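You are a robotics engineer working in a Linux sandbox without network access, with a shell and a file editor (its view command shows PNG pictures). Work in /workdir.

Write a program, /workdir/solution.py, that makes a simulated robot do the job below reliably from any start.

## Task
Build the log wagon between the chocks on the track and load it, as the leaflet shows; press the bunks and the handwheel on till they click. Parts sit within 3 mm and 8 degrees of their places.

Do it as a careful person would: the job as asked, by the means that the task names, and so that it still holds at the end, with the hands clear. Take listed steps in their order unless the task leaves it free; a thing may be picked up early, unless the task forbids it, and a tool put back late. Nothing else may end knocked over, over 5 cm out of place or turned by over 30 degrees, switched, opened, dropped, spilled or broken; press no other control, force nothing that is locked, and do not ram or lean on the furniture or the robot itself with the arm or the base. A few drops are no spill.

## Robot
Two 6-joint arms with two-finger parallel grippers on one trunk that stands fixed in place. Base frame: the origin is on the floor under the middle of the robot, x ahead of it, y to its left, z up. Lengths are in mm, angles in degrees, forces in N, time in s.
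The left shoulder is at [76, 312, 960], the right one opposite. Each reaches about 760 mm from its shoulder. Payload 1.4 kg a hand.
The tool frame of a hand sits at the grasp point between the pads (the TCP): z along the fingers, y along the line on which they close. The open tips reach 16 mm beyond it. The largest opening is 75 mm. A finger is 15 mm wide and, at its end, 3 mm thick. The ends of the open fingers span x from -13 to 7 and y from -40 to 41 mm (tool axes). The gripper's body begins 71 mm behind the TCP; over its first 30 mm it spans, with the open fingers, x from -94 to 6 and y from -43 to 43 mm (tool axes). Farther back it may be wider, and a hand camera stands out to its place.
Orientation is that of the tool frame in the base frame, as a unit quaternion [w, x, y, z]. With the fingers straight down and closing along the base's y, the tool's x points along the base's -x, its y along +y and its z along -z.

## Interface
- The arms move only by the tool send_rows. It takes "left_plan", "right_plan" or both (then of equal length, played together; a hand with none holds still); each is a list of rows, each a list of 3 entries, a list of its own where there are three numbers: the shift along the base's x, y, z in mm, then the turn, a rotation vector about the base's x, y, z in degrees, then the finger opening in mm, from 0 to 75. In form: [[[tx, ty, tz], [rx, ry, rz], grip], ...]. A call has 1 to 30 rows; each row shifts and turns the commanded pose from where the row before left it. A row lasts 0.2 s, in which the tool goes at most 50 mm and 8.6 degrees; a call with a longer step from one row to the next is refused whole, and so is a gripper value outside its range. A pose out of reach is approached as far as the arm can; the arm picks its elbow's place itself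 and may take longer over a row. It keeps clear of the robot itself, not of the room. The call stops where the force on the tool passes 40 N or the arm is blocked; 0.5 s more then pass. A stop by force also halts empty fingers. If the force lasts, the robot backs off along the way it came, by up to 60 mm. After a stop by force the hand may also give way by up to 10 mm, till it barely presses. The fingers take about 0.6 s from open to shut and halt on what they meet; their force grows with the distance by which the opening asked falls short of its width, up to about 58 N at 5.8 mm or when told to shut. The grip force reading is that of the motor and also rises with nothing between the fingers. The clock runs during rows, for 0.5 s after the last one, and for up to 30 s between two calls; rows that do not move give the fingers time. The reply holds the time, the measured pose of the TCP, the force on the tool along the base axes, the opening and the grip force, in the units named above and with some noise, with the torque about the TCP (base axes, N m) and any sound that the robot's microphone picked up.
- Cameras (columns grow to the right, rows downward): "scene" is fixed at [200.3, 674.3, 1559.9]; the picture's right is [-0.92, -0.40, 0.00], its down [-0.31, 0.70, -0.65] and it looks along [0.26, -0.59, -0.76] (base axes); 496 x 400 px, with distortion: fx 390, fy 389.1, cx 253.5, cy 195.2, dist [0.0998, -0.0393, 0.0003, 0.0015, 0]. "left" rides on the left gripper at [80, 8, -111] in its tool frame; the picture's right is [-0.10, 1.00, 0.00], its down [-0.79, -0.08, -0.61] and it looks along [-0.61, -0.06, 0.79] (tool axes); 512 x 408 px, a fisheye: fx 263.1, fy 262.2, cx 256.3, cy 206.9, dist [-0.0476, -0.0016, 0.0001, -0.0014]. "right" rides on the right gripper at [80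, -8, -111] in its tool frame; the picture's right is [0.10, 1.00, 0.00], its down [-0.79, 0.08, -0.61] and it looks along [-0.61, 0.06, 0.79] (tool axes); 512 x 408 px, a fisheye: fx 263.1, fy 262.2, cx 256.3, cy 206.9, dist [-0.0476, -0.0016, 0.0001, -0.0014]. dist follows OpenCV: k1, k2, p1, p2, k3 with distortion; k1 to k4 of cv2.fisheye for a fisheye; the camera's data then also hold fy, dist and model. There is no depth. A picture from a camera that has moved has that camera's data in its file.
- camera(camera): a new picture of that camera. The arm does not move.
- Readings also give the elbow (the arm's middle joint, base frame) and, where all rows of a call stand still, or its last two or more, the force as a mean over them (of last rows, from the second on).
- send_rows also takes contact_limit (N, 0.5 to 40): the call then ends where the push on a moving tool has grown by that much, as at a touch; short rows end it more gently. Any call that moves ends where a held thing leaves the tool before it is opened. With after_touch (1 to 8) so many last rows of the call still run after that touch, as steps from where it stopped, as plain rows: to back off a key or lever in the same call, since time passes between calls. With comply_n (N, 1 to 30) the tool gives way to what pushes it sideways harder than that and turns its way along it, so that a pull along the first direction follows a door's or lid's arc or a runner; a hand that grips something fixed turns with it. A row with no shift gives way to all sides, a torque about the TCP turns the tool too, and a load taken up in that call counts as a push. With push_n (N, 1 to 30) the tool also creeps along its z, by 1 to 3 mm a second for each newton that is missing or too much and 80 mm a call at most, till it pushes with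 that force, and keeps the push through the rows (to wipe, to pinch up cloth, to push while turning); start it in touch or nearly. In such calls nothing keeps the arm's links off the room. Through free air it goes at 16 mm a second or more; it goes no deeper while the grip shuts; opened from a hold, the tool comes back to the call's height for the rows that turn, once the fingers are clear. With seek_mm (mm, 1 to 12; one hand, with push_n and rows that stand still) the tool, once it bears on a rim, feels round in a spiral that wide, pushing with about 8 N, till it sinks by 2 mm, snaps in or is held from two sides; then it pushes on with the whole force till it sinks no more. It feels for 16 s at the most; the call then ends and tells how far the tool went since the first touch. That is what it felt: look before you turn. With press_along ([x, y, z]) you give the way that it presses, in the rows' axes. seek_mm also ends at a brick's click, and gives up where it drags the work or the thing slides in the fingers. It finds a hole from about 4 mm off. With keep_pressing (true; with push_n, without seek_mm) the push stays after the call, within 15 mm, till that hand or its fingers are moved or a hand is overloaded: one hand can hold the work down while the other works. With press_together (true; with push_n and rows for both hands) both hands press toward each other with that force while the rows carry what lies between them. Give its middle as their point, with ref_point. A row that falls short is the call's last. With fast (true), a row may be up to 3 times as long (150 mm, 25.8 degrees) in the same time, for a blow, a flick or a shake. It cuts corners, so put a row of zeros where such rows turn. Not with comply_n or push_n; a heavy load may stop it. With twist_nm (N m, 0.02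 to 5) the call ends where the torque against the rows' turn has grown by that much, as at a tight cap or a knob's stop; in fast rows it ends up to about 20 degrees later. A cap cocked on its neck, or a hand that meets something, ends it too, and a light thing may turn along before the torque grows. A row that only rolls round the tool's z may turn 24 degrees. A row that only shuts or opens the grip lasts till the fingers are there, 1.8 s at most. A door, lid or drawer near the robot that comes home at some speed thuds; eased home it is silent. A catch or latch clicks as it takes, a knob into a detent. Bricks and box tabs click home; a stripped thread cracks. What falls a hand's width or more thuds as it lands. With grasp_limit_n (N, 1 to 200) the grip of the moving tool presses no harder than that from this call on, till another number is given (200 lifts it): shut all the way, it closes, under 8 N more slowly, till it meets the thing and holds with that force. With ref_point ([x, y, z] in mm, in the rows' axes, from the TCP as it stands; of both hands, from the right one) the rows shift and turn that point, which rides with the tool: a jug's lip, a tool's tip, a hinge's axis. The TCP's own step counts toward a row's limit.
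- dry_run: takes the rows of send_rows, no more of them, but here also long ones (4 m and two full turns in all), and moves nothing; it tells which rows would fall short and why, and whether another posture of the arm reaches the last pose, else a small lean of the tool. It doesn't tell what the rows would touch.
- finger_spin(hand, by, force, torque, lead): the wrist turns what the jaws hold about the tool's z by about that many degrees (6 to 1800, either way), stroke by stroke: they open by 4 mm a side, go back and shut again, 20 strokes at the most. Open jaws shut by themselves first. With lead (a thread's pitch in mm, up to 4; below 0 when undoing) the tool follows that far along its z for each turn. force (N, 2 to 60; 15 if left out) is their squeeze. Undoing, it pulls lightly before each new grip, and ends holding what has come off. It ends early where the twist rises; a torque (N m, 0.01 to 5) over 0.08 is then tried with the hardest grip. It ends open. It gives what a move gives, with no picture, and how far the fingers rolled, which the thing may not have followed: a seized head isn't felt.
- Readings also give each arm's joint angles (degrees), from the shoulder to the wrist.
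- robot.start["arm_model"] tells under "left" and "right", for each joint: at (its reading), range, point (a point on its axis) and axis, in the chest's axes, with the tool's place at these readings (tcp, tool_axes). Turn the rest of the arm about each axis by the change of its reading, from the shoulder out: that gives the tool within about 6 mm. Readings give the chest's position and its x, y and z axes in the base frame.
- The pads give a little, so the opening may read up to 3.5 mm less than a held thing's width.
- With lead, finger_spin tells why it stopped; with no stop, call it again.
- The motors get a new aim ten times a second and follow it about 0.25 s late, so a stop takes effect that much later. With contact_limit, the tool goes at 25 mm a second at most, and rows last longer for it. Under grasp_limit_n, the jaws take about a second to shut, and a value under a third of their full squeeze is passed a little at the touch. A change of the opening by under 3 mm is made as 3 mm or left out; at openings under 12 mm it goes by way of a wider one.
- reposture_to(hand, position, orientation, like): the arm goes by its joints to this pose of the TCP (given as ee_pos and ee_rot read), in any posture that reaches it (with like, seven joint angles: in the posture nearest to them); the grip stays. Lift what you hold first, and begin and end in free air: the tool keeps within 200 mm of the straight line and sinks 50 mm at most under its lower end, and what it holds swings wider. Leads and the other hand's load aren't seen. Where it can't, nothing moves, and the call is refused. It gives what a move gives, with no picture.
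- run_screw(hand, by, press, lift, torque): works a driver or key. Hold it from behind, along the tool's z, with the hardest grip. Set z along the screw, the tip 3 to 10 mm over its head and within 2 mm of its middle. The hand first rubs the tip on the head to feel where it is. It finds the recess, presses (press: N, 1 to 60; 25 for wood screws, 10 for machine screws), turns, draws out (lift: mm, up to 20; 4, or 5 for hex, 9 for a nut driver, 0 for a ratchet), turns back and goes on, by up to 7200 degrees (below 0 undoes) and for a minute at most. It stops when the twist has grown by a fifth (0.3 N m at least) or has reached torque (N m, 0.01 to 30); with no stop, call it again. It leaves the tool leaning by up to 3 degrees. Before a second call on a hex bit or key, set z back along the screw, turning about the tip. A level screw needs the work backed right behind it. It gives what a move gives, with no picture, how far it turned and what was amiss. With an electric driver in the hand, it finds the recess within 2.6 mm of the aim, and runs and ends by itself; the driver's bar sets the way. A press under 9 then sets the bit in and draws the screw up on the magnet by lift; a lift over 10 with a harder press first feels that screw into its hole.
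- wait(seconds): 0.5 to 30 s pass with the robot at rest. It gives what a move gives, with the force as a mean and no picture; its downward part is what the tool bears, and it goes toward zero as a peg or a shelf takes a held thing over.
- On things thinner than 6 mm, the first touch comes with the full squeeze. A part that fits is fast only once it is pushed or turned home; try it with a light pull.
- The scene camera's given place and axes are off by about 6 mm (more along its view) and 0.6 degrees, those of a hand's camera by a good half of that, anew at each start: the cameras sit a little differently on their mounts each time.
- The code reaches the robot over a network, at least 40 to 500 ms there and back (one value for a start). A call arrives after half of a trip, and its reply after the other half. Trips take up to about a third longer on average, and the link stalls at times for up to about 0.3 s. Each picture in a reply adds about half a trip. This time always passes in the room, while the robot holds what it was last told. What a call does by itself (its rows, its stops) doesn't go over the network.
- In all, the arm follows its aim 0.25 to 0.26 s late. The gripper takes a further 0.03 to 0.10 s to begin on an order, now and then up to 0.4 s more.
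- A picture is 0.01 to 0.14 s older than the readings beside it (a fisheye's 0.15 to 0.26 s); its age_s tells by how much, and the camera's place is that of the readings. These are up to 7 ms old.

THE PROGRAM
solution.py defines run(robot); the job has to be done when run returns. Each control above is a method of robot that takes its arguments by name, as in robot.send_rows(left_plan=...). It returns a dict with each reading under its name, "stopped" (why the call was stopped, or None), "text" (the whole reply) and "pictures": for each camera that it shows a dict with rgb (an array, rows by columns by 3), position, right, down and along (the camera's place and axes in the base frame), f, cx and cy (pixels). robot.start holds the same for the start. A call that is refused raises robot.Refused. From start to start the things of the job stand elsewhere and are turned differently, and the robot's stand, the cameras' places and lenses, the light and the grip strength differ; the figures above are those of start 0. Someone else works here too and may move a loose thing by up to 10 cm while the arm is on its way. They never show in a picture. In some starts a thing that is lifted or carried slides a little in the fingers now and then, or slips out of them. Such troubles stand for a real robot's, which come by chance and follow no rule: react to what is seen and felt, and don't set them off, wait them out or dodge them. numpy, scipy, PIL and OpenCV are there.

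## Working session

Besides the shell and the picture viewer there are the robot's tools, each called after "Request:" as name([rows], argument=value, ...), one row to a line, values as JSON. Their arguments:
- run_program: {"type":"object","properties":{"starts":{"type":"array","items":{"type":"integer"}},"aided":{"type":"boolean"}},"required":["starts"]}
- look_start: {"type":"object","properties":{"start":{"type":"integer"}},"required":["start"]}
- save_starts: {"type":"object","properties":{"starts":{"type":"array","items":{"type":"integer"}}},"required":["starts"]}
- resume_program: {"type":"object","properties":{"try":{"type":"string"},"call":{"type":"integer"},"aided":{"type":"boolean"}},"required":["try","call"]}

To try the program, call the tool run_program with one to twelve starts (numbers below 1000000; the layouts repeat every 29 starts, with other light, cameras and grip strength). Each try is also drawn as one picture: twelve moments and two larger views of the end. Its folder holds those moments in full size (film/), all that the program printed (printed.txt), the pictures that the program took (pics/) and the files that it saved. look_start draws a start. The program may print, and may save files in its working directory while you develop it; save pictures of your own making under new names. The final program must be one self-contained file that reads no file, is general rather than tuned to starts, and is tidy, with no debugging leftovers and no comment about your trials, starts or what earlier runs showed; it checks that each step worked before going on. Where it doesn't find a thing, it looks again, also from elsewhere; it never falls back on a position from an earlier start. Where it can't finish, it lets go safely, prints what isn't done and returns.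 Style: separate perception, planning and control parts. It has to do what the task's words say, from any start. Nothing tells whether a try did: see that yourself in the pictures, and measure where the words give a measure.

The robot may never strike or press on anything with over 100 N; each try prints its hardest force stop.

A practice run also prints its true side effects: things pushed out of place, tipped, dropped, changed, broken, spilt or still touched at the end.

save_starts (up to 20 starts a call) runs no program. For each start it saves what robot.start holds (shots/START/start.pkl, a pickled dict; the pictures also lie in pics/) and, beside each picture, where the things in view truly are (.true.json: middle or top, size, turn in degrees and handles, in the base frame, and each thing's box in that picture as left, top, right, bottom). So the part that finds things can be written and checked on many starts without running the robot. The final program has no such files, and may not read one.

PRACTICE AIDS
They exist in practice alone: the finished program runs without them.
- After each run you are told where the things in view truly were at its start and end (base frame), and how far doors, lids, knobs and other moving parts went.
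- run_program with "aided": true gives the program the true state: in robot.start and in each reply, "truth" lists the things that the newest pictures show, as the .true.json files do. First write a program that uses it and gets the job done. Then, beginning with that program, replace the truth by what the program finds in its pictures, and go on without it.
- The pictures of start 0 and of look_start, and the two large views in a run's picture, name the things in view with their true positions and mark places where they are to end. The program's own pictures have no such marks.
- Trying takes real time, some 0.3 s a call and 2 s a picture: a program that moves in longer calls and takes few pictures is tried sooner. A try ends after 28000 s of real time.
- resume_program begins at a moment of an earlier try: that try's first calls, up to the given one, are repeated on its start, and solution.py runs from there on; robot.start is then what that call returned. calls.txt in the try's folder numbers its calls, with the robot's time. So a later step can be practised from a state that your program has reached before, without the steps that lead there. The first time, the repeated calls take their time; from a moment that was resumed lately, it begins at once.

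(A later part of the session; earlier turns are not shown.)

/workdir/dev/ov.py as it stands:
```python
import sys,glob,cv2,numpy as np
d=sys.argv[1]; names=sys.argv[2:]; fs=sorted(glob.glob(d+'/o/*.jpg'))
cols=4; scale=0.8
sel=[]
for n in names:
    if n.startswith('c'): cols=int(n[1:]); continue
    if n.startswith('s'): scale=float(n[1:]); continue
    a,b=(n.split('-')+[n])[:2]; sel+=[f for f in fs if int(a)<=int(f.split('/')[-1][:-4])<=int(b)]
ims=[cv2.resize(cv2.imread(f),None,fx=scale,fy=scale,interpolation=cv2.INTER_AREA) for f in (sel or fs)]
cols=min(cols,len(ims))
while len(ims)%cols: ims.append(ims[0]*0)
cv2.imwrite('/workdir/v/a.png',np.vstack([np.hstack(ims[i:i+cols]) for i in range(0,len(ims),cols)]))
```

```bash
cd /workdir; ls runs | tail -15; for s in 76 85 80; do echo == $s; grep -nE "RESULT.*log|PRINT|BLOCKERS" runs/065_start$s/log.txt | cut -c1-200 | head -16; done; cat dev/dbg.py | head -150
```

```text
062_start39
063_start43
064_start53
065_start74
065_start75
065_start76
065_start77
065_start78
065_start79
065_start80
065_start81
065_start83
065_start84
065_start85
065_start86
== 76
862:[859 208s]    run RESULT far log [ 0.83 -2.81 -0.05] 0.3
892:[893 221s] PRINT near log: the log is not where it was
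901:[898 222s] PRINT near log: the log is not where it was
978:[978 244s]    run RESULT near log [-0.44 -0.23  0.35] 0.1
987:[992 247s] PLAN BLOCKERS far log [('log', array([516.97, 107.78, 844.19]))]
988:[992 250s] PRINT far log: no hand has room to put it in
992:[992 250s] PLAN BLOCKERS far log [('log', array([516.97, 107.78, 844.19]))]
993:[992 252s] PRINT far log: no hand has room to put it in
997:[992 252s] PLAN BLOCKERS far log [('log', array([516.97, 107.78, 844.19]))]
998:[992 255s] PRINT far log: no hand has room to put it in
1002:[992 255s] PLAN BLOCKERS far log [('log', array([516.97, 107.78, 844.19]))]
1003:[992 258s] PRINT far log: no hand has room to put it in
1007:[992 258s] PLAN BLOCKERS far log [('log', array([516.97, 107.78, 844.19]))]
1008:[992 261s] PRINT far log: no hand has room to put it in
1012:[992 261s] PLAN BLOCKERS far log [('log', array([516.97, 107.78, 844.19]))]
1013:[992 264s] PRINT far log: no hand has room to put it in
== 85
841:[829 191s]    run RESULT far log [-0.49  0.    0.04] 0.6
888:[877 208s]    run RESULT near log [0.46 0.26 0.05] 0.3
943:[937 219s]    run RESULT top log [-0.13 -0.3  -0.23] 1.1
1333:[1283 346s] PLAN BLOCKERS far log [('log', array([495.75, 148.68, 844.2 ]))]
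1334:[1283 348s] PRINT far log: no hand has room to put it in
1338:[1283 348s] PLAN BLOCKERS far log [('log', array([495.75, 148.68, 844.2 ]))]
1339:[1283 351s] PRINT far log: no hand has room to put it in
1343:[1283 351s] PLAN BLOCKERS far log [('log', array([495.75, 148.68, 844.2 ]))]
1344:[1283 354s] PRINT far log: no hand has room to put it in
1349:[1284 354s] PRINT Not done: far log
1350:[1284 354s] PRINT calls 1284 cpu 354
== 80
268:[264 99s] PRINT right coupler: the coupler is not where it was
301:[292 122s] PRINT right coupler: the left arm was stopped: stopped in row 10 (left hand): the held thing left the tool; the commanded pose is now the measured one
401:[384 144s] PRINT left bunk: the left arm was stopped: stopped in row 8 (left hand): the held thing left the tool; the commanded pose is now the measured one
710:[723 200s] PRINT handwheel: the handwheel does not go in
823:[865 229s] PRINT handwheel: the handwheel does not go in
1109:[1129 279s] PRINT near stake of the left bunk: the left arm was stopped: stopped in row 6 (left hand): the held thing left the tool; the commanded pose is now the measured one
1304:[1310 346s]    run RESULT far log [-1.04 -2.33 -0.12] 0.7
1351:[1357 364s]    run RESULT near log [ 0.09 -0.41  0.05] 0.3
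1362:[1371 367s] PRINT top log: the right arm was stopped: stopped in row 6 (right hand): the held thing left the tool; the commanded pose is now the measured one
1446:[1453 386s]    run RESULT top log [-0.09  0.06  0.  ] 0.4
1474:[1472 396s] PLAN BLOCKERS far log [('log', array([547.44, 152.65, 846.15]))]
1475:[1472 398s] PRINT far log: no hand has room to put it in
1479:[1472 398s] PLAN BLOCKERS far log [('log', array([547.44, 152.65, 846.15]))]
1480:[1472 400s] PRINT far log: no hand has room to put it in
1484:[1472 400s] PLAN BLOCKERS far log [('log', array([547.44, 152.65, 846.15]))]
1485:[1472 402s] PRINT far log: no hand has room to put it in
# ---- development harness ----
import pickle, time, os, re, traceback
np.set_printoptions(precision=2, suppress=True, linewidth=200)
cv2.setNumThreads(1)
class DBG:
    n=0; f=None; truth={}; t0=time.process_time(); shot=0; robot=None
def say(*a):
    if DBG.f is None: DBG.f=open('log.txt','w')
    print('[%d %.0fs]'%(DBG.n,time.process_time()-DBG.t0),*a,file=DBG.f,flush=True)
_call=Link.call
def call(self,name,**a):
    DBG.n+=1
    r=_call(self,name,**a)
    if r.get('truth'): DBG.last_truth=r['truth']
    for t in r.get('truth',[]): DBG.truth[(t['name'],tuple(t['centre']))]=t
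    txt=r['text']; extra=[l for l in txt.split('\n') if not re.match(r'(time_s|left_|right_|chest|$)',l)]
    if name!='camera' and (r.get('stopped') or len(extra)>DBG.__dict__.get('quiet',1)): say('   >>',name,{k:v for k,v in a.items() if 'plan' not in k},r.get('stopped'),' / '.join(extra)[:400])
    return r
Link.call=call
def dd(a,b):
    d=difference(a,b); d[3:]=np.degrees(d[3:]); return d
def overlay(v,things,scene,centre,name,half=80,sc=3):
    u=np.round(v.project(centre)).astype(int); u=np.clip(u,half-20,[511-half+20,407-half+20])
    im=cv2.warpAffine(v.rgb[:,:,::-1],np.array([[-sc,0,sc*(u[0]+half)],[0,-sc,sc*(u[1]+half)]],float),(2*half*sc,2*half*sc),flags=cv2.INTER_CUBIC)
    im=(255*(im/255.)**0.7).astype(np.uint8)
    for t,col in zip(things,[(0,0,255),(255,255,0),(0,255,255),(255,0,255)]*3):
        for q in (u+half-visible_lines(t.kind.shape,t.pose,v,scene.screens(t))[1])*sc: cv2.circle(im,tuple(np.round(q*16).astype(int)),14,col,-1,cv2.LINE_AA,4)
    cv2.putText(im,name,(5,18),0,0.55,(0,255,255),2); os.makedirs('o',exist_ok=True); cv2.imwrite('o/'+name+'.jpg',im,[1,88])
_look=Worker.look
def look(self,hands,spreads=None,expected=None):
    before={t:t.pose for t in spreads or {}}; own={t:t.own for t in before}; tools=[h.tool for h in hands]
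    missing=_look(self,hands,spreads,expected); views=list(self.scene.views)[-len(hands):]
    for k,(h,v,t) in enumerate(zip(hands,views,tools)):
        name='%03d'%v.n
        say('  look',name,h.side,'share %.2f'%v.share,'innov',dd(h.tool,t),'doubt %.2f'%v.doubt(h.tool[:3,3]))
        if spreads: overlay(v,list(spreads),self.scene,list(spreads)[0].centre,name)
        if DBG.__dict__.get('keep',True):
            os.makedirs('w',exist_ok=True)
            pickle.dump(dict(truth=v.truth,before=[(t.kind.name,p) for t,p in before.items()],rgb=v.rgb,side=h.side,pose=v.pose,cov=v.covariance,share=v.share,mount=v.mount,opening=v.fingers.opening,screens=(v.screens.poses,v.screens.halves,v.screens.round),things=[(t.kind.name,t.pose,t is h.held) for t in self.scene.things]),open('w/'+name+'.pkl','wb'))
    for t in self.scene.of(TRACK):
        if t in self.fits and t not in before: say('      (track)',' '.join('%.2f/%d'%e for e in self.fits[t].each),'sup %.2f'%self.fits[t].support,t.pose[:3,3])
    for t in before:
        f=self.fits.get(t)
        say('     ',t.kind.name,'MISSING' if t in missing else 'HIDDEN' if f is None else ' '.join('%.2f/%d'%e for e in f.each),'own moved',dd(t.own,own[t]),'at',t.pose[:3,3])
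    return missing
Worker.look=look
class _P(pickle.Pickler):
    def persistent_id(s,o):
        if isinstance(o,Kind): return ('kind',o.name)
        if isinstance(o,type) and globals().get(o.__name__) is o: return ('class',o.__name__)
        if o is DBG.robot: return ('robot','')
class _U(pickle.Unpickler):
    def persistent_load(s,p):
        if p[0]=='kind': return [k for k in globals().values() if isinstance(k,Kind) and k.name==p[1]][0]
        return globals()[p[1]] if p[0]=='class' else DBG.robot
def checkpoint(w,name):
    views=w.scene.views; w.scene.views=collections.deque(maxlen=views.maxlen); reading=w.link.reading; w.link.reading={k:v for k,v in reading.items() if k!='pictures'}
    with open('cp_%s.pkl'%name,'wb') as f: _P(f).dump((w,DBG.n,DBG.truth))
    w.scene.views=views; w.link.reading=reading; say('== checkpoint',name,'call',DBG.n)
def restore(robot,path):
    DBG.robot=robot; w,DBG.n,DBG.truth=_U(open(path,'rb')).load(); return w
def save_lens(robot):
    if 'left' in robot.start.get('pictures',{}): pickle.dump(robot.start['pictures'],open('lens.pkl','wb'))

_restore=restore
def restore(robot,path):
    w=_restore(robot,path)
    for h in w.hands:
        h.strain=np.zeros(6)
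        if not hasattr(h,'wander'): h.wander=np.zeros(6); h.last_joints=h.motors
    return w
_plan=Job.plan
def plan(self,place,parts):
    t0=time.process_time(); r=_plan(self,place,parts)
    if r is None: say('PLAN',place.name,'NONE','%.1fs'%(time.process_time()-t0)); return r
    part,tr=r; say('PLAN',place.name,part.centre,tr.arm.side,'cost %.1f'%tr.cost,'take',tr.take.tool[:3,2],'%.0f'%tr.take.opening,'put',tr.put.tool[:3,2],'%.0f'%tr.put.opening,'stage',tr.stage and tr.stage.settled[:3,3],'%.1fs'%(time.process_time()-t0)); return r
Job.plan=plan
def traced(cls,name,show):
    f=getattr(cls,name)
    def g(self,*a,**k):
        r=f(self,*a,**k); say('  ',name,*show(self,r,*a)); return r
    setattr(cls,name,g)
def _miss(f): m=f.place.miss(f.part); return m[0],'%.1f'%m[1]
traced(Fitting,'align',lambda s,r,*a:_miss(s)); traced(Fitting,'lower',lambda s,r,*a:(a[0],*_miss(s),s.hand.force))
traced(Fitting,'run',lambda s,r,*a:('RESULT',s.place.name,*_miss(s)))
traced(Hand,'feel_in',lambda s,r,*a:(s.side,s.force,s.tool[:3,3])); traced(Worker,'rake',lambda s,r,*a:('RAKED',a[1].centre,'r %.0f'%np.linalg.norm((a[1].centre-a[0].arm.base)[:2]))); traced(Worker,'let_go',lambda s,r,*a:(a[0].force,))
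traced(Hand,'bear',lambda s,r,*a:(s.side,'%.0f'%a[1],'clicks',s.link.clicks,'F',s.force,'tip',apply(s.tool,a[0]),'strain',s.strain.round(1))); traced(Worker,'take',lambda s,r,*a:('opening',a[0].opening))
Builder=Job
_refine=refine
def refine(kind,t,views,others):
    t0=time.process_time(); f=_refine(kind,t,views,others)
    if f.support>LOOKS[kind].least-0.15: say('     refine',kind.name,apply(f.pose,kind.centre),'s%.2f p%.2f'%(f.support,paint_score(kind,f.pose,views)),'up %.2f'%f.pose[2,2],len(views),'%.1fs'%(time.process_time()-t0))
    return f
_find=find
def find(kind,views,low,high,count,others,hints=(),margin=0.):
    r=_find(kind,views,low,high,count,others,hints,margin); say('FIND',kind.name,count,len(views),'views ->',[apply(t,kind.centre) for t in r[0]],len(r[1]))
    if getattr(DBG,'keepfind',True) and DBG.f is not None:
        os.makedirs('f',exist_ok=True); pickle.dump(dict(kind=kind.name,views=[getattr(v,'n',None) for v in views],low=low,high=high,count=count,others=(others.poses,others.halves,others.round),hints=hints,found=r[0]),open('f/%03d_%s.pkl'%(DBG.n,kind.name.replace(' ','')),'wb'))
    return r
_snap=Worker.snap
def snap(self,hand):
    v=_snap(self,hand); v.n=DBG.n; v.truth=DBG.__dict__.get('last_truth'); return v
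Worker.snap=snap

import builtins
def print(*a,**k):
    if 'file' in k: return builtins.print(*a,**k)
    say('PRINT',*a); DBG.troubles=DBG.__dict__.get('troubles',0)+1
    if str(a[0]).startswith(('Not done','The wagon','CRASH','calls')): builtins.print(*[str(x)[:60] for x in a])
_work_on=Job.work_on
def work_on(self,place):
    if DBG.n>2000 or DBG.__dict__.get('troubles',0)>11: raise RuntimeError('dev cap')
    checkpoint(self,'%04d'%DBG.n); return _work_on(self,place)
Job.work_on=work_on
_glide=Hand.glide
def glide(self,point,goal,*a):
    n=DBG.n; r=_glide(self,point,goal,*a); say('     glide',self.side,'left %.1f'%r,'off',(apply(self.tool,point)-goal)[:2],'F',self.force,DBG.n-n,'calls'); return r
Hand.glide=glide
for _n in ('search','put_away','withdraw','review','set_down'): traced(Job,_n,lambda s,r,*a:(r if not isinstance(r,np.ndarray) else r[:3,3],))
_run=run
def run(robot):
    DBG.robot=robot; save_lens(robot)
    try: _run(robot)
    except Exception: say(traceback.format_exc()); print('CRASH',traceback.format_exc()[-400:])
    print('calls',DBG.n,'cpu %.0f'%(time.process_time()-DBG.t0))
traced(Snapping,'run',lambda s,r,*a:('SNAPPED',s.place.name,*_miss(s)))
_restore2=restore
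def restore(robot,path):
    w=_restore2(robot,path)
    for p in w.places: p.snaps=p.kind in (BUNK,HANDWHEEL); p.presses=getattr(p,'presses',0)
    return w
_restore3=restore
def restore(robot,path):
    w=_restore3(robot,path)
    if not hasattr(w,'bound_for'): w.bound_for=w.rack=None
    w.link.hands=w.hands
    return w
_plan_stroke=plan_stroke
def plan_stroke(arm,part,held,*a):
    t0=time.process_time(); s=_plan_stroke(arm,part,held,*a)
    if s is None: say('PLAN stroke NONE')
    else: tool=s.first@inverse(held); say('PLAN stroke',part.kind.name,part.centre,'r %.0f'%np.linalg.norm((part.centre-arm.base)[:2]),'yaw %.0f'%yaw_of(part.pose),'shift',s.shift[:2],'up',s.first[:3,2],'q',arm.solve(tool).round(),'%.1fs'%(time.process_time()-t0))
    return s

_ps=plan_snapping
def plan_snapping(arm,other,*a):
    t0=time.process_time(); r=_ps(arm,other,*a)
    say('PLAN snapping',r and ('cost %.1f %.1f'%(r[0].cost,r[1].cost),r[0].tool[:3,2].round(2).tolist(),r[1].tool[:3,2].round(2).tolist(),apply(r[1].tool,r[1].tip).round().tolist()),'%.1fs'%(time.process_time()-t0)); return r
_restore4=restore
def restore(robot,path):
```

```bash
cd /workdir; for s in 74 75 76 77 78 79 80 81 83 84 85 86; do echo == $s; grep -E "RESULT.*log" runs/065_start$s/log.txt | cut -c1-140 | head -6; done; cat dev/lg.sh
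```

```text
== 74
[799 195s]    run RESULT far log [0.83 0.59 0.2 ] 0.4
[850 210s]    run RESULT near log [0.2  0.24 0.67] 0.4
[916 222s]    run RESULT top log [-0.3   1.09 -0.16] 0.6
== 75
[874 223s]    run RESULT far log [ 0.25  0.31 -0.06] 0.5
[919 239s]    run RESULT near log [ 0.42 -0.7   0.19] 0.2
[975 253s]    run RESULT top log [ 0.66  0.33 -0.07] 0.3
== 76
[859 208s]    run RESULT far log [ 0.83 -2.81 -0.05] 0.3
[978 244s]    run RESULT near log [-0.44 -0.23  0.35] 0.1
== 77
[891 223s]    run RESULT far log [ 0.82 -0.13  0.  ] 0.3
[967 240s]    run RESULT near log [-0.37 -0.93  0.41] 0.4
[1040 257s]    run RESULT top log [ 0.15  0.38 -0.94] 0.9
== 78
[1110 281s]    run RESULT far log [ 1.36 -0.38  0.  ] 0.2
[1161 300s]    run RESULT near log [-0.18  0.03  0.24] 0.3
[1292 329s]    run RESULT top log [-0.64  1.4  -0.75] 0.1
== 79
[842 196s]    run RESULT far log [-0.52 -1.75  0.  ] 0.7
[891 211s]    run RESULT near log [ 0.43 -0.41  0.35] 0.2
[981 226s]    run RESULT top log [-0.68 -0.24  0.13] 0.4
== 80
[1310 346s]    run RESULT far log [-1.04 -2.33 -0.12] 0.7
[1357 364s]    run RESULT near log [ 0.09 -0.41  0.05] 0.3
[1453 386s]    run RESULT top log [-0.09  0.06  0.  ] 0.4
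== 81
[1123 268s]    run RESULT far log [ 0.42 -1.21 -0.21] 0.5
[1174 285s]    run RESULT near log [-0.12 -0.31  0.59] 0.2
[1271 315s]    run RESULT top log [-0.91  2.34 -1.33] 0.7
== 83
[1134 442s]    run RESULT far log [ 0.04 -1.49 -0.16] 0.4
[1202 464s]    run RESULT near log [-0.49 -1.4   0.13] 0.3
[1253 476s]    run RESULT top log [ 0.84  0.24 -0.38] 0.6
== 84
[807 195s]    run RESULT far log [ 0.58 -1.99  0.15] 0.3
[855 211s]    run RESULT near log [-0.73  0.35  0.89] 0.3
[908 221s]    run RESULT top log [ 0.5  -0.67 -0.88] 0.3
== 85
[829 191s]    run RESULT far log [-0.49  0.    0.04] 0.6
[877 208s]    run RESULT near log [0.46 0.26 0.05] 0.3
[937 219s]    run RESULT top log [-0.13 -0.3  -0.23] 1.1
== 86
#!/bin/bash
# lg.sh RUN FROM TO [all]
if [ -z "$4" ]; then F='look \|own moved\|refine\|glide\|checkpoint\|withdraw'; else F='checkpoint\|withdraw'; fi
awk -F'[][ ]' -v a=$2 -v b=$3 '$2>=a && $2<=b' /workdir/runs/$1/log.txt | grep -v "$F" | sed -E 's/(left|right) joints allow a turn about the tool.s z of: \[[^]]*\]//; s/; the commanded pose is now the measured one//; s/ +/ /g; s/^\[([0-9]+) [0-9]+s\]/\1/' | cut -c1-${W:-170}
```

```bash
cd /workdir; W=190 dev/lg.sh 065_start76 825 992 a | grep -v "look \|(track)" | grep -v "bunk\|  frame" | head -130
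```

```text
826 log 0.56/142 own moved [ 0.01 -0.05 0.02 -0.07 0.01 -0.13] at [ 518. -170.09 790.12]
826 take opening 28.5
831 log 0.57/143 0.60/114 own moved [ 0.17 0.04 0.27 -0.06 0.24 -0.1 ] at [507.84 105.52 901.26]
831 frame 0.72/152 0.75/330 own moved [ 0.07 0.39 -0.49 -0. 0.1 0.04] at [501.24 104.09 774.34]
835 log 0.55/142 0.63/140 own moved [-0.04 -0.39 -0.24 0.01 -0.11 0.05] at [514.87 101.71 860.53]
835 frame 0.72/180 0.79/239 own moved [-0.47 0.15 0.25 0.06 0.07 0. ] at [501.4 104.55 774.6 ]
836 glide right left -0.6 off [-0.12 -2.76] F [-4.2 -4.2 -0.9] 1 calls
841 glide right left -0.5 off [ 0.18 -0.01] F [-0.8 -1.1 1.5] 5 calls
841 align [ 0.01 -0.35 11.04] 0.2
847 glide right left -0.6 off [0.04 0.36] F [0.6 0.2 0.9] 6 calls
849 log 0.55/142 0.69/136 own moved [ 0.1 0.03 -0.07 -0.09 0.11 -0.12] at [516.57 104.35 850.77]
849 frame 0.66/176 0.78/224 own moved [ 0.15 -0.04 -0.13 -0.1 -0.06 0. ] at [501.34 104.41 774.46]
849 lower 6.5 [ 0.1 -0.1 6.29] 0.3 [0.6 0.2 0.9]
853 glide right left -1.4 off [-0.65 -0.57] F [-4.1 -3.8 0. ] 4 calls
855 log 0.53/140 0.71/136 own moved [ 0.02 0.06 -0.14 0.02 0.06 0.07] at [515.88 103.71 845.13]
855 frame 0.69/185 0.79/221 own moved [ 0.18 -0.1 0.07 -0.09 -0.07 -0.01] at [501.23 104.23 774.53]
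855 lower 2 [ 0.65 -0.8 0.61] 0.2 [-4.1 -3.8 0. ]
857 let_go [4.7 4.3 0. ]
859 log 0.64/158 0.66/158 own moved [ 0.18 -2.01 -0.66 -0. 0.38 0.01] at [513.98 103.46 844.46]
859 frame 0.70/157 0.77/241 own moved [ 0.01 0.03 -0. -0.09 0.04 -0. ] at [501.23 104.22 774.53]
859 run RESULT far log [ 0.83 -2.81 -0.05] 0.3
859 PLAN near log [ 462.87 -170.71 765.01] right cost 6.4 take [ 0.04 0.34 -0.94] 46 put [ 0.72 0.35 -0.61] 38 stage None 7.0s
863 log 0.35/158 own moved [-0.51 -0.28 -0.01 -0.67 -0. 0.02] at [ 462.37 -170.98 765. ]
866 log 0.34/158 own moved [-0.03 4.07 0.18 -0.27 -0. 0.03] at [ 462.33 -166.91 765.18]
870 glide right left -0.7 off [ 0.81 -0.62] F [0. 0.3 1.3] 4 calls
872 log MISSING own moved [0. 0. 0. 0. 0. 0.] at [ 462.84 -166.91 765.21]
874 log 0.33/66 own moved [ 0.51 0.04 2.54 -0.05 -17.57 -0.98] at [ 462.86 -166.53 788.71]
874 take opening 28.5
879 log 0.20/143 0.41/123 own moved [ 2.12 -0.47 7.64 0.89 25.2 0.85] at [499.65 106.5 894.87]
879 frame 0.67/278 0.70/386 own moved [ 0.54 0.03 -0.15 0.42 0.02 0.11] at [501.32 103.78 774.42]
883 log 0.22/130 0.35/57 own moved [ 4.6 -0.97 7.67 1.76 14.33 -0.52] at [499.4 101.36 859.01]
883 frame 0.49/172 0.65/393 own moved [-0.21 -0.51 0.24 -0.13 -0.01 0.07] at [500.82 104.01 774.66]
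883 glide right left -0.1 off [12.65 -2.53] F [ 0. -0.8 3.2] 0 calls
889 glide right left -0.2 off [12.44 -1.7 ] F [2.2 1.7 2.9] 6 calls
893 log MISSING own moved [ 0. 0. -0. 0. -0. 0.] at [490.57 103.91 864.53]
893 frame 0.50/46 0.63/412 own moved [-0.86 0.72 -0.06 -0. 0.03 -1.18] at [501.53 104.87 774.57]
893 PRINT near log: the log is not where it was
898 log MISSING own moved [ 0. 0. -0. -0. 0. -0.] at [491.75 105.53 900.05]
898 frame 0.25/55 0.75/206 own moved [ 0.23 -0.31 0.23 -0.1 -0.06 -0.32] at [501.18 104.64 774.82]
898 PRINT near log: the log is not where it was
901 log MISSING own moved [ 0. 0. -0. 0. -0. 0.] at [334.91 112.57 778.85]
903 log MISSING own moved [ 0. 0. -0. -0. -0. -0.] at [332.6 115.64 764.76]
910 glide right left -0.5 off [ 0.75 -0.35] F [-1.5 -0.3 3.8] 7 calls
912 let_go [ 0.3 1.8 -1.7]
913 log MISSING own moved [0. 0. 0. 0. 0. 0.] at [336.43 112.62 756.33]
913 set_down None
913 put_away None
921 refine log [358.99 77. 756.84] s0.80 p0.57 up 1.00 3 1.9s
921 FIND log 1 3 views -> [array([358.99, 77. , 756.84])] 0
921 search [358.99 77. 756.84]
921 PLAN near log [358.99 77. 756.84] left cost 5.4 take [ 0.09 -0.15 -0.98] 46 put [ 0.75 -0.19 -0.63] 38 stage None 6.5s
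924 log 0.77/142 own moved [-0.2 0.18 -0.01 -0.18 -0.11 0.08] at [358.79 77.18 756.84]
927 log 0.78/141 own moved [-0.09 -0.04 0. -0.16 -0.1 -0.08] at [358.7 77.15 756.84]
931 glide left left -1.1 off [-0.73 -0.28] F [-1. 1.2 2.4] 4 calls
933 log 0.77/139 own moved [ 0.66 0.67 -0.05 0.22 0.06 0.15] at [359.02 77.6 756.79]
935 log 0.78/139 own moved [ 0.01 0.02 0.02 -0. 0.02 0.01] at [359.08 77.78 782.62]
935 take opening 28.8
939 log 0.73/136 0.73/144 own moved [-0.03 -0.06 0.72 0.02 -0.07 0.11] at [493.01 106.32 900.32]
939 frame 0.66/313 0.69/221 own moved [ 0.19 0.48 -0.45 0.05 0.1 0.14] at [501.69 104.5 774.33]
943 log 0.71/139 0.63/142 own moved [-0.03 0.1 -0.37 -0.02 1.13 0.07] at [493.22 106.12 868.37]
943 frame 0.67/317 0.74/206 own moved [ 0.2 0.22 -0.5 -0.06 -0.34 -0.09] at [501.91 104.3 773.82]
951 glide left left -1.4 off [-4.04 -1.27] F [-0.1 0.6 1.5] 8 calls
952 glide left left -0.1 off [-3.76 -1.35] F [-0.8 -0.2 1.2] 1 calls
956 log 0.68/133 0.72/141 own moved [ 0.02 -0.06 0.45 -0. 0.65 -0.01] at [487.27 104.91 858.47]
956 frame 0.67/258 0.61/205 own moved [-0.11 0.08 0.29 0.29 0.3 0.1 ] at [502.03 104.36 774.12]
956 glide left left -0.1 off [-0.41 0.36] F [-0.6 0.3 1.8] 0 calls
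959 glide left left -0.0 off [-0.2 0.4] F [ 0.7 -0.3 1. ] 3 calls
959 align [-0.4 0.32 11.45] 0.1
965 glide left left 0.0 off [ 0.17 -0.13] F [0.9 0.5 1.3] 6 calls
967 log 0.66/132 0.58/124 own moved [-0.02 -0.05 -0.15 0.03 -0.06 0.05] at [486.12 104.44 850.46]
967 frame 0.69/223 0.65/181 own moved [ 0.09 0.04 -0.09 -0.06 -0.16 -0.09] at [502.08 104.25 774.04]
967 lower 6.5 [ 0.27 -0.17 6.5 ] 0.2 [0.9 0.5 1.3]
972 glide left left -0.9 off [-0.59 0.13] F [-1.1 0.6 0.2] 5 calls
974 log 0.69/128 0.51/78 own moved [ 0.01 0.34 0.02 -0.1 -0.01 -0.1 ] at [485.66 104.95 844.79]
974 frame 0.68/206 0.67/182 own moved [ 0.09 0.06 0.08 0.11 -0.04 -0.03] at [502.18 104.14 774.14]
974 lower 2 [-0.29 -0.63 0.76] 0.3 [-1.1 0.6 0.2]
976 let_go [ 1.9 0. -2.4]
978 log 0.78/132 0.57/130 own moved [-0.15 0.4 -0.41 0. -0.36 -0.04] at [485.99 105.16 844.31]
978 log 0.80/102 0.67/152 own moved [-4.71 2.84 0.03 -0.21 -0.13 0.83] at [517.1 108.09 844.16]
978 frame 0.70/243 0.69/161 own moved [-0. -0.03 -0.08 0.02 -0.07 0.02] at [502.13 104.14 774.08]
978 run RESULT near log [-0.44 -0.23 0.35] 0.1
992 search [516.97 107.78 844.19]
992 PLAN BLOCKERS far log [('log', array([516.97, 107.78, 844.19]))]
992 PRINT far log: no hand has room to put it in
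992 PLAN BLOCKERS far log [('log', array([516.97, 107.78, 844.19]))]
992 PRINT far log: no hand has room to put it in
992 PLAN BLOCKERS far log [('log', array([516.97, 107.78, 844.19]))]
992 PRINT far log: no hand has room to put it in
992 PLAN BLOCKERS far log [('log', array([516.97, 107.78, 844.19]))]
992 PRINT far log: no hand has room to put it in
992 PLAN BLOCKERS far log [('log', array([516.97, 107.78, 844.19]))]
992 PRINT far log: no hand has room to put it in
992 PLAN BLOCKERS far log [('log', array([516.97, 107.78, 844.19]))]
992 PRINT far log: no hand has room to put it in
992 PLAN BLOCKERS far log [('log', array([516.97, 107.78, 844.19]))]
992 PRINT far log: no hand has room to put it in
992 PLAN BLOCKERS far log [('log', array([516.97, 107.78, 844.19]))]
992 PRINT far log: no hand has room to put it in
992 PLAN BLOCKERS far log [('log', array([516.97, 107.78, 844.19]))]
992 PRINT far log: no hand has room to put it in
992 PLAN BLOCKERS far log [('log', array([516.97, 107.78, 844.19]))]
992 PRINT far log: no hand has room to put it in
```

```bash
cd /workdir; rm -f v/a.png; python3 dev/ov.py runs/065_start76 863-893 s0.7 c4 | tail -2; cat src/22_find.py | head -120
```

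```text
# ======================================================================================================
# Perception: finding things
# ======================================================================================================

# Colours beside the mat's, as (log red/green, log blue/green, log green): in the light, in shade, and their spread.
PAINTS = {"mat": ((0.0, 0.0, 0.2), (0.04, -0.03, -0.8), 0.06), "board": ((0.5, -0.09, 0.5), (0.55, -0.2, -0.6), 0.028),
          "oak": ((0.6, -0.22, 0.25), (0.68, -0.45, -0.8), 0.028), "bark": ((0.57, -0.01, -0.3), (0.65, -0.25, -1.4), 0.028),
          "red": ((0.98, 0.05, -0.5), (1.22, -0.33, -1.8), 0.09), "black": ((0.46, 0.11, -0.6), (0.55, -0.2, -1.6), 0.035),
          "brass": ((0.42, -0.33, -0.3), (0.64, -1.0, -0.2), 0.06), "steel": ((0.39, 0.16, 0.7), (0.42, 0.08, -0.45), 0.035)}


def paint_shares(view):
    """For each paint a picture of how likely each pixel is to show it (0 to 255)."""
    logs = np.log(view.tone + 3)
    logs -= np.median(logs[view.mat], 0) if view.mat.sum() > 500 else np.log([82, 116, 92], dtype=np.float32)
    colour = np.stack([logs[..., 0] - logs[..., 1], 0.6 * (logs[..., 2] - logs[..., 1]), 0.2 * logs[..., 1]])
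    grain = (0.5 * view.noise / (view.tone[..., 1] + 3)) ** 2
    odds = {}
    for name, (lit, shaded, spread) in PAINTS.items():
        lit, shaded = np.float32([lit, shaded]) * np.float32([1, 0.6, 0.2])
        off, way = colour - lit[:, None, None], shaded - lit
        off -= np.clip(np.tensordot(way / (way @ way), off, 1), 0, 1) * way[:, None, None]
        odds[name] = (1 + (off ** 2).sum(0) / (spread ** 2 + grain) / 6) ** -5
    total = sum(odds.values()) + 0.03
    odds["dark"] = odds["bark"] + odds["black"]
    return {name: (255 * value / total).astype(np.uint8) for name, value in odds.items()}


def open_sight(view):
    """A picture that is 255 where the camera sees past its own hand."""
    rays = view.lens.pixel_rays[2::4, 2::4]
    points = apply(view.pose, 400 * rays.reshape(-1, 3))
    free = view.shows(view.project(points)) & ~view.fingers_hide(points)
    free = cv2.erode(255 * free.reshape(rays.shape[:2]).astype(np.uint8), np.ones((2, 2), np.uint8))
    return cv2.resize(free, (view.lens.width, view.lens.height))


def evidence(views, points, paint):
    """How far the views agree that each point has the paint (0 to 1), and how many of them see it."""
    padded = np.resize(points, (len(points) // 500 + 1, 500, 3)).astype(np.float32)
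    total, seen = np.zeros((2, *padded.shape[:2]), np.float32)
    for view in views:
        if view.paints is None:
            view.paints, view.sight = paint_shares(view), open_sight(view)
        local = (padded - view.pose[:3, 3].astype(np.float32)) @ view.pose[:3, :3].astype(np.float32)
        pixels = view.lens.project(local)
        weight = sample(view.sight, pixels) / (255 + (local ** 2).sum(2) ** 2 / 1e8)
        total, seen = total + weight * sample(view.paints[paint], pixels) / 255, seen + weight
    return (total / (seen + 0.3)).ravel()[:len(points)], seen.ravel()[:len(points)]


def scattered(body, grain, low, high, count):
    """Points, spread evenly, whose distance from the body lies between low and high."""
    hull = sharp_edges(body, 10.0)[:, 0]
    axes = [np.arange(a - high, b + high, grain * 0.7) for a, b in zip(hull.min(0), hull.max(0))]
    points = np.stack(np.meshgrid(*axes), -1).reshape(-1, 3)
    distance = body.distance(points)
    return thinned(points[(distance > low) & (distance < high)], count)


def painted(body, paint, grain, count, halo=0.6):
    """Marks that tell a body of one paint: points within it that have the paint, and points round it that don't."""
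    return [(scattered(body, grain, -99, -0.25 * grain, count), paint, 1.0),
            (scattered(body, grain, 1.5 * grain, 2.2 * grain, count), paint, -halo)]


def edging(half_x, half_y, z, count=40):
    """Marks that tell a slab on the mat by its rim."""
    def rim(grown, height):
        x, y = half_x + grown, half_y + grown
        corners = np.array([(x, y, height), (-x, y, height), (-x, -y, height), (x, -y, height)])
        return np.concatenate([np.linspace(corners[k - 1], corners[k], count // 4, endpoint=False) for k in range(4)])

    return [(rim(9, 0), "mat", 0.6), (rim(-6, z), "mat", -0.6)]


def stances(tilts, step, sweep=360):
    """Turns of a thing that stands at each (axis, angle) of tilt and faces each way."""
    return [about(EZ, yaw) @ about(axis, angle) for axis, angle in tilts for yaw in range(0, sweep, step)]


def rolled(kind, axis, angles):
    return [pose(kind.centre) @ spun(axis, angle) @ pose(-kind.centre) for angle in angles]


Look = collections.namedtuple("Look", "grain marks stances likenesses play least paint")
LEVEL = [(EX, 0)]
RAILS = np.array([(x, 24 * side, 25) for x in np.linspace(-130, 130, 14) for side in SIDES])
BRAKE_STAFF = Shape(cylinder((*STAFF, 43), (*STAFF, 70.8), 2.5), 1.5)
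RIM = circle(np.array([0, 0, 10.5]), 11.7, 6.0)[0]
LOOKS = {
    TRACK: Look(5, edging(140, 55, 10) + [(RAILS, "brass", 1.0)], stances(LEVEL, 3, 180), [np.eye(4)], 0.01, 0.35, 0.55),
    LEAFLET: Look(7, edging(97, 210, 1), [about(EZ, yaw) for yaw in range(-15, 16, 3)], [np.eye(4)], 0.5, 0.25, 0.0),
    LOG_BOARD: Look(6, edging(110, 145, 8) + [(edging(98, 133, 8)[1][0], "board", 0.5)], stances(LEVEL, 3, 180),
                    [np.eye(4)], 0.01, 0.4, 0.44),
    FRAME_BOARD: Look(6, edging(90, 145, 8) + [(edging(86, 141, 8)[1][0], "board", 0.5)], stances(LEVEL, 3, 180),
                      turnings(EZ, 180), 0.01, 0.4, 0.46),
    FRAME: Look(4, painted(union(box(both_ways(100), y, (31, 42)) for y in ((-38, -30), (-7, 7), (30, 38))), "red", 4, 45)
                + [(np.array([(98 * s, y, 38) for s in SIDES for y in (-20, 20)]), "red", 0.3)],
                stances(LEVEL, 4, 180) + stances([(EY, 8), (EY, 16), (EX, 14)], 5), turnings(EZ, 180), 8, 0.5, 0.5),
    LOG: Look(4, painted(LOG.shape.body, "dark", 4, 30), stances(LEVEL, 6, 180) + stances([(EY, 12)], 8), [np.eye(4)], 8, 0.4, 0.2),
    STAKE: Look(2.5, painted(cylinder((0, 0, 10), (0, 0, 60), 3.6), "black", 2.5, 16),
                [np.eye(3)] + stances([(EY, 12)], 60) + stances([(EY, a) for a in (65, 78, 90, 102)], 9),
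                [np.eye(4), *rolled(STAKE, EX, [180])], 10, 0.5, 0.2),
    COUPLER: Look(2.5, painted(COUPLER.shape.body, "black", 2.5, 20), stances(LEVEL + [(EX, 90)], 12, 180) + stances([(EY, 20)], 15),
                  [flip @ roll for flip in turnings(EZ, 180) for roll in rolled(COUPLER, EX, (0, 90, 180, 270))], 15, 0.5, 0.15),
    HANDWHEEL: Look(2.5, [(np.r_[RIM, [(0, 0, 11), (0, 0, 8)]], "brass", 1.0), (RIM * [1.7, 1.7, 1], "brass", -1.0)],
                    [np.eye(3)] + stances([(EY, 35)], 45), [np.eye(4), pose((0, 0, 20.5), about(EX, 180))], 15, 0.4, 0.2),
    BUNK: Look(3, painted(BUNK.shape.body, "oak", 3, 26) + [(np.array([(0, 35 * s, 14) for s in SIDES]), "dark", 0.2)],
               stances(LEVEL, 8, 180) + stances([(EX, 10), (EX, 22)], 8),
               rolled(BUNK, EY, (0, 25, -25, 65, -65, 90, -90, 180)), 12, 0.55, 0.3),
    WHEELSET: Look(2.5, [(np.array([(0, y, 1) for y in (-35, -31, -16, -8, 0, 8, 16, 31, 35)]), "steel", 0.8),
                         (np.array([(x, 24.5 * s, 15 - abs(x) / 4) for s in SIDES for x in (-5, 0, 5)]), "steel", 0.4),
                         (np.array([(x, y, 1) for x in (-9, 9) for y in (-10, 0, 10)]), "steel", -0.8),
                         (np.array([(0, y, z) for y in (-44, 44) for z in (0, 9)] + [(0, 0, 12)]), "steel", -0.5)],
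                   stances(LEVEL, 10, 180) + stances([(EX, a) for a in (12, 25)], 10)
                   + stances([(EX, a) for a in (45, 68, 85)], 18), [np.eye(4)], 12, 0.33, 0.38),
}
```

View /workdir/v/a.png

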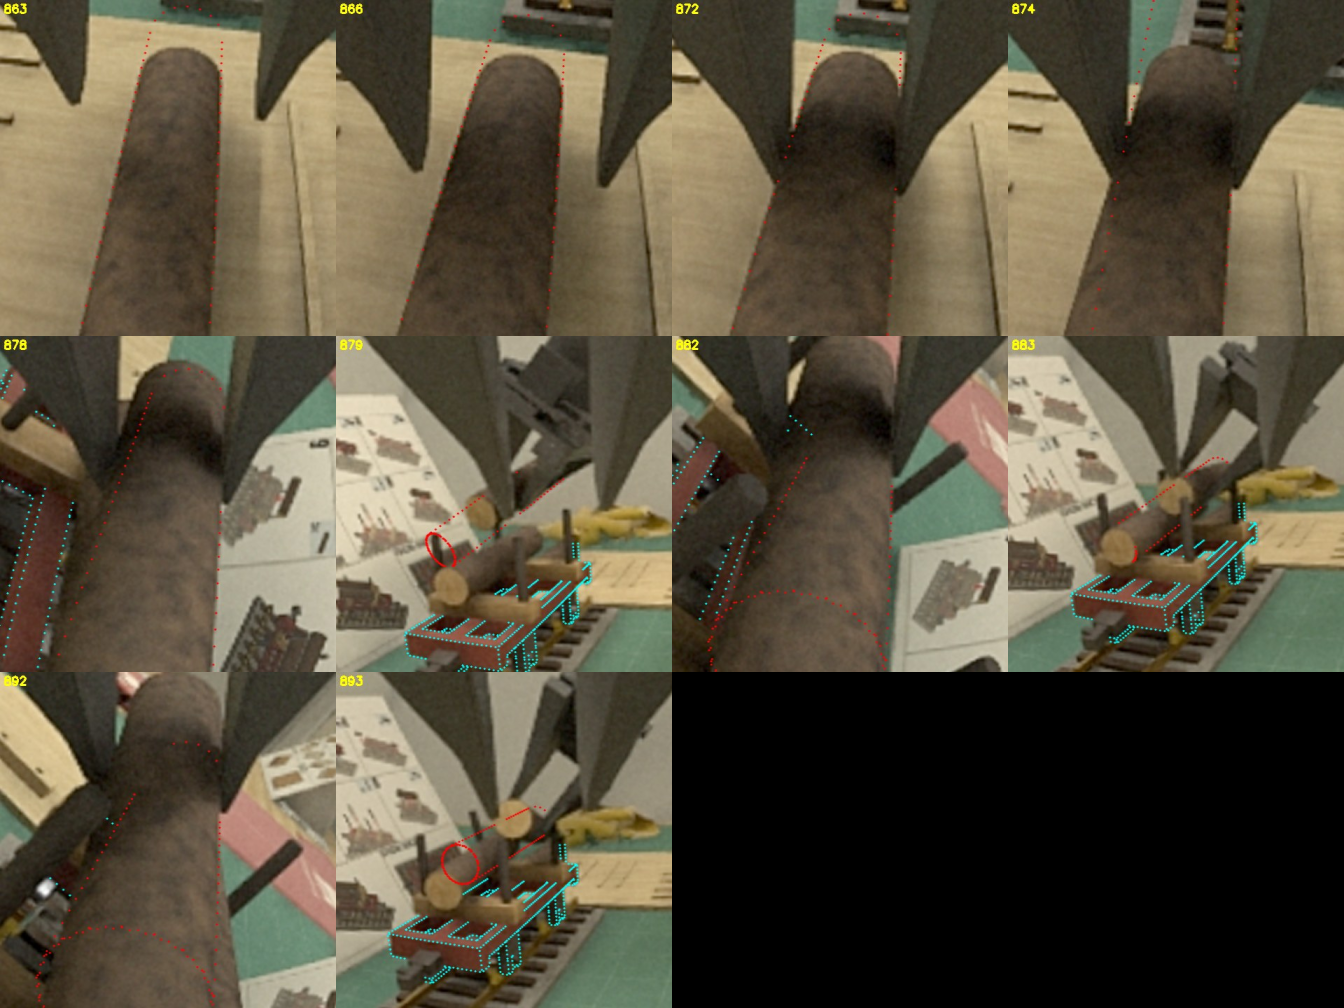

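```bash
cd /workdir; grep -E "refine log |FIND log " runs/065_start76/log.txt | head -20 | cut -c1-220; ls runs/065_start76; cat runs/065_start76/*.txt | grep -iE "log" | grep -v "^\[" | head; sed -n 120,270p src/22_find.py
```

```text
[58 26s]      refine log board [ 460.83 -170.5   742.  ] s0.53 p0.57 up 1.00 5 0.3s
[58 27s]      refine log board [ 555.53 -170.83  742.  ] s0.41 p0.32 up 1.00 5 0.2s
[58 27s] FIND log board 1 8 views -> [array([ 460.83, -170.5 ,  742.  ])] 1
[58 28s]      refine log [ 462.87 -170.71  765.01] s0.66 p0.54 up 0.99 5 0.6s
[58 28s]      refine log [ 574.71 -170.92  765.39] s0.78 p0.55 up 0.99 5 0.4s
[58 29s]      refine log [ 518.88 -170.82  765.01] s0.71 p0.55 up 1.00 5 0.9s
[58 30s] FIND log 3 8 views -> [array([ 574.71, -170.92,  765.39]), array([ 518.88, -170.82,  765.01]), array([ 462.87, -170.71,  765.01])] 1
[921 227s]      refine log [358.99  77.   756.84] s0.80 p0.57 up 1.00 3 1.9s
[921 227s] FIND log 1 3 views -> [array([358.99,  77.  , 756.84])] 0
calls.txt
cp_0058.pkl
cp_0104.pkl
cp_0161.pkl
cp_0213.pkl
cp_0255.pkl
cp_0280.pkl
cp_0353.pkl
cp_0379.pkl
cp_0436.pkl
cp_0466.pkl
cp_0514.pkl
cp_0577.pkl
cp_0612.pkl
cp_0660.pkl
cp_0704.pkl
cp_0761.pkl
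cp_0811.pkl
cp_0859.pkl
cp_0894.pkl
cp_0898.pkl
cp_0921.pkl
cp_0992.pkl
f
film
film.png
lens.pkl
log.txt
o
pics
printed.txt
solution.py
w

def sunk(kind, t, others, depth):
    """Whether a thing would reach into other solids even if it were so much higher. A stake may stand in a hole."""
    raised = apply(t, kind.shape.skin) + (depth + kind.depth * (kind is STAKE)) * EZ
    return kind not in LANDMARKS and (others.distance(raised) < -2.5).mean() > 0.02


def likely_poses(kind, views, low, high, taken, count):
    """Poses at which the paints tell of such a thing, the likeliest first.

    Its origin is sought between low and high in x and y, its lowest point between them in z."""
    look = LOOKS[kind]
    marks = np.concatenate([points for points, _, _ in look.marks])
    margin = np.linalg.norm(marks, axis=1).max() + look.grain
    lifts = np.array([-(kind.shape.hull @ rot[2]).min() * (look.play >= 1) for rot in look.stances])
    heights = np.array([marks @ rot[2] + lift for rot, lift in zip(look.stances, lifts)])
    corner = np.r_[low[:2] - margin, low[2] + min(heights.min(), lifts.min()) - 2 * look.grain]
    top = np.r_[high[:2] + margin, high[2] + max(heights.max(), lifts.max()) + 2 * look.grain]
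    x, y, z = (np.arange(a, b + look.grain, look.grain) for a, b in zip(corner, top))
    grid = np.stack(np.meshgrid(z, y, x, indexing="ij")[::-1], -1).reshape(-1, 3)
    volumes = {(paint, False): evidence(views, grid, paint)[0] for paint in {paint for _, paint, _ in look.marks}}
    for paint, _ in list(volumes):
        volume = volumes[paint, True] = volumes[paint, False].copy()
        lit = np.nonzero(volume > 0.15)[0]
        for part in np.array_split(lit, len(lit) // 2000 + 1) if len(lit) else ():
            volume[part[taken.distance(grid[part]) < 1.5]] = 0
    layer, strides = len(x) * len(y), np.array([1, len(x), len(x) * len(y)])
    best, which, level = np.full(layer, -9.0, np.float32), np.zeros(layer, int), np.zeros(layer, int)
    for k, (rot, lift) in enumerate(zip(look.stances, lifts)):
        first, last = np.round((np.array([low[2], high[2]]) + lift - z[0]) / look.grain).astype(int)
        score = np.zeros((last + 1 - first) * layer, np.float32)
        for points, paint, weight in look.marks:
            starts = first * layer + np.round(points @ rot.T / look.grain).astype(int) @ strides
            total = np.zeros_like(score)
            for start in starts:
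                total += volumes[paint, weight > 0][start:start + len(score)]
            score += np.float32(weight / len(points)) * total
        score = score.reshape(-1, layer) * (1.0 if rot[2, 2] > 0.999 else 0.85 + 0.1 * abs(rot[2, 2]))
        better = score.max(0) > best
        best[better], which[better], level[better] = score.max(0)[better], k, first + score[:, better].argmax(0)
    best[~((grid[:layer, :2] >= low[:2]) & (grid[:layer, :2] <= high[:2])).all(1)] = -9
    found = []
    while len(found) < count and best.max() > max(0.06, 0.2 * found[0][0] if found else 0):
        cell = best.argmax()
        t, radius = pose(grid[cell + level[cell] * layer], look.stances[which[cell]]), 2 * look.grain
        distance = np.linalg.norm(grid[:layer, :2] - grid[cell, :2], axis=1)
        if not sunk(kind, t, taken, 1.6 * look.grain):
            found.append((best[cell], t))
            radius = max(3 * look.grain, 0.3 * margin)
            best[(distance < 70) & (best > 0)] *= 0.9
        best[distance < radius] = -9
    return [t for _, t in found]


def paint_score(kind, t, views):
    return sum(weight * evidence(views, apply(t, points), paint)[0].mean() for points, paint, weight in LOOKS[kind].marks)


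def staff_support(t, views, screens):
    """How well the views bear out the brake staff of a frame, which alone tells its ends apart."""
    return support(*map(np.concatenate, zip(*(edge_terms(BRAKE_STAFF, t, view, 2, screens) for view in views))), np.zeros(6))


def best_views(views, point, count=5):
    """The nearest and surest views that show a point."""
    point = np.array([point])
    showing = [view for view in views if view.shows(view.project(point))[0] and not view.fingers_hide(point)[0]]
    return sorted(showing, key=lambda view: np.linalg.norm(view.pose[:3, 3] - point) + 250 * view.doubt(point[0]))[:count]


def slides(kind, t, shares):
    """The pose moved both ways along the thing's length, by these shares of it."""
    sizes = np.ptp(kind.shape.hull, axis=0)
    return [t @ pose(side * share * sizes * (sizes == sizes.max())) for share in shares for side in SIDES]


def nudges(kind, t, sizes):
    """The pose shifted, and turned about the thing's middle, both ways along each axis by these sizes (mm, degrees)."""
    middle = pose(apply(t, kind.centre))
    steps = np.diag(sizes * np.array([1, 1, 1, *[np.pi / 180] * 3]))[np.array(sizes) > 0.1]
    return [nudged(middle, side * step) @ inverse(middle) @ t for step in steps for side in SIDES]


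def refine(kind, t, views, others):
    """The best fit of the kind's shape near a likely pose, or near one that looks alike, resting on something."""
    look, others = LOOKS[kind], others.near(t[:3, 3], 220)
    spread = [2 * look.grain] * 2 + [min(look.play, 2 * look.grain), look.play, look.play, 12]
    prior, loose = spread_prior(spread), kind not in LANDMARKS

    def merit(fit):
        skin = apply(fit.pose, kind.shape.skin)
        afloat = abs(min(others.distance(skin).min(), skin[:, 2].min() - MAT_Z))
        bonus = 0.02 * fit.pose[2, 2] * (kind in (BUNK, COUPLER, HANDWHEEL)) - 0.015 * np.clip(afloat - 1.5, 0, 8)
        if kind is FRAME:
            bonus += 0.2 * staff_support(fit.pose, views, others)
        return fit.support + 0.3 * paint_score(kind, fit.pose, views) + bonus

    def alike(first):
        return [first @ other for other in look.likenesses if kind is not STAKE or (first @ other)[2, 2] > -0.5]

    fit = best_fit(kind.shape, alike(t if loose else pose((*t[:2, 3], MAT_Z), t[:3, :3])), views, prior, others, merit)
    for _ in range(3):
        paint = paint_score(kind, fit.pose, views) - look.paint
        if fit.support < look.least - 0.2 and paint < 0.25 or paint < -0.15:
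            break
        guesses = alike(fit.pose) + slides(kind, fit.pose, (0.05, 0.12) if loose else ())
        guesses += nudges(kind, fit.pose, spread * np.array([0.7, 0.7, 0.7, 1, 1, 1] if loose else [0.7, 0.7, 0, 0, 0, 0]))
        fit, before = max(best_fit(kind.shape, guesses, views, prior, others, merit), fit, key=merit), fit
        if merit(fit) < merit(before) + 0.02:
            break
    fit.merit = merit(fit)
    return fit


def apart(kind, poses, others):
    """Those of the poses at which a thing would lie neither in other solids nor in one at an earlier pose."""
    kept = []
    for t in poses:
        if (others.distance(apply(t, LOOKS[kind].marks[0][0])) < 0).mean() < 0.2:
            kept.append(t)
            others = others + kind.shape.body.at(t)
    return kept


def find(kind, views, low, high, count, others, hints=(), margin=0.0):
    """Up to so many things of a kind between two corners, apart from the other things' solids.

    Gives their poses, and the spots where there seemed to be one though no fit bore it out."""
    look, rated, doubtful = LOOKS[kind], [], []
    for t in [*hints] or likely_poses(kind, views, np.array(low, float), np.array(high, float), others, 2 * count + 7):
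        sure = [other for merit, other in rated if merit > look.least + 0.3]
        if len(apart(kind, sure, others)) >= count and len(rated) + len(doubtful) > count:
            break
        if any(gap(kind.nearest(t, other), other)[0] < 0.6 * kind.radius
               and (kind.shape.body.at(other).distance(apply(t, look.marks[0][0])) < 2).mean() > 0.3 for other in sure):
            continue
        near = best_views(views, apply(t, kind.centre))
        fit = refine(kind, t, near, others) if len(near) >= 2 else Fit(t)
        if sunk(kind, fit.pose, others, 2.0):
            continue
        if fit.support > look.least + margin and paint_score(kind, fit.pose, near) > look.paint:
            rated.append((fit.merit, fit.pose))
        else:
            doubtful.append(apply(t, kind.centre))
    return apart(kind, [t for _, t in sorted(rated, key=lambda entry: -entry[0])], others)[:count], doubtful
```

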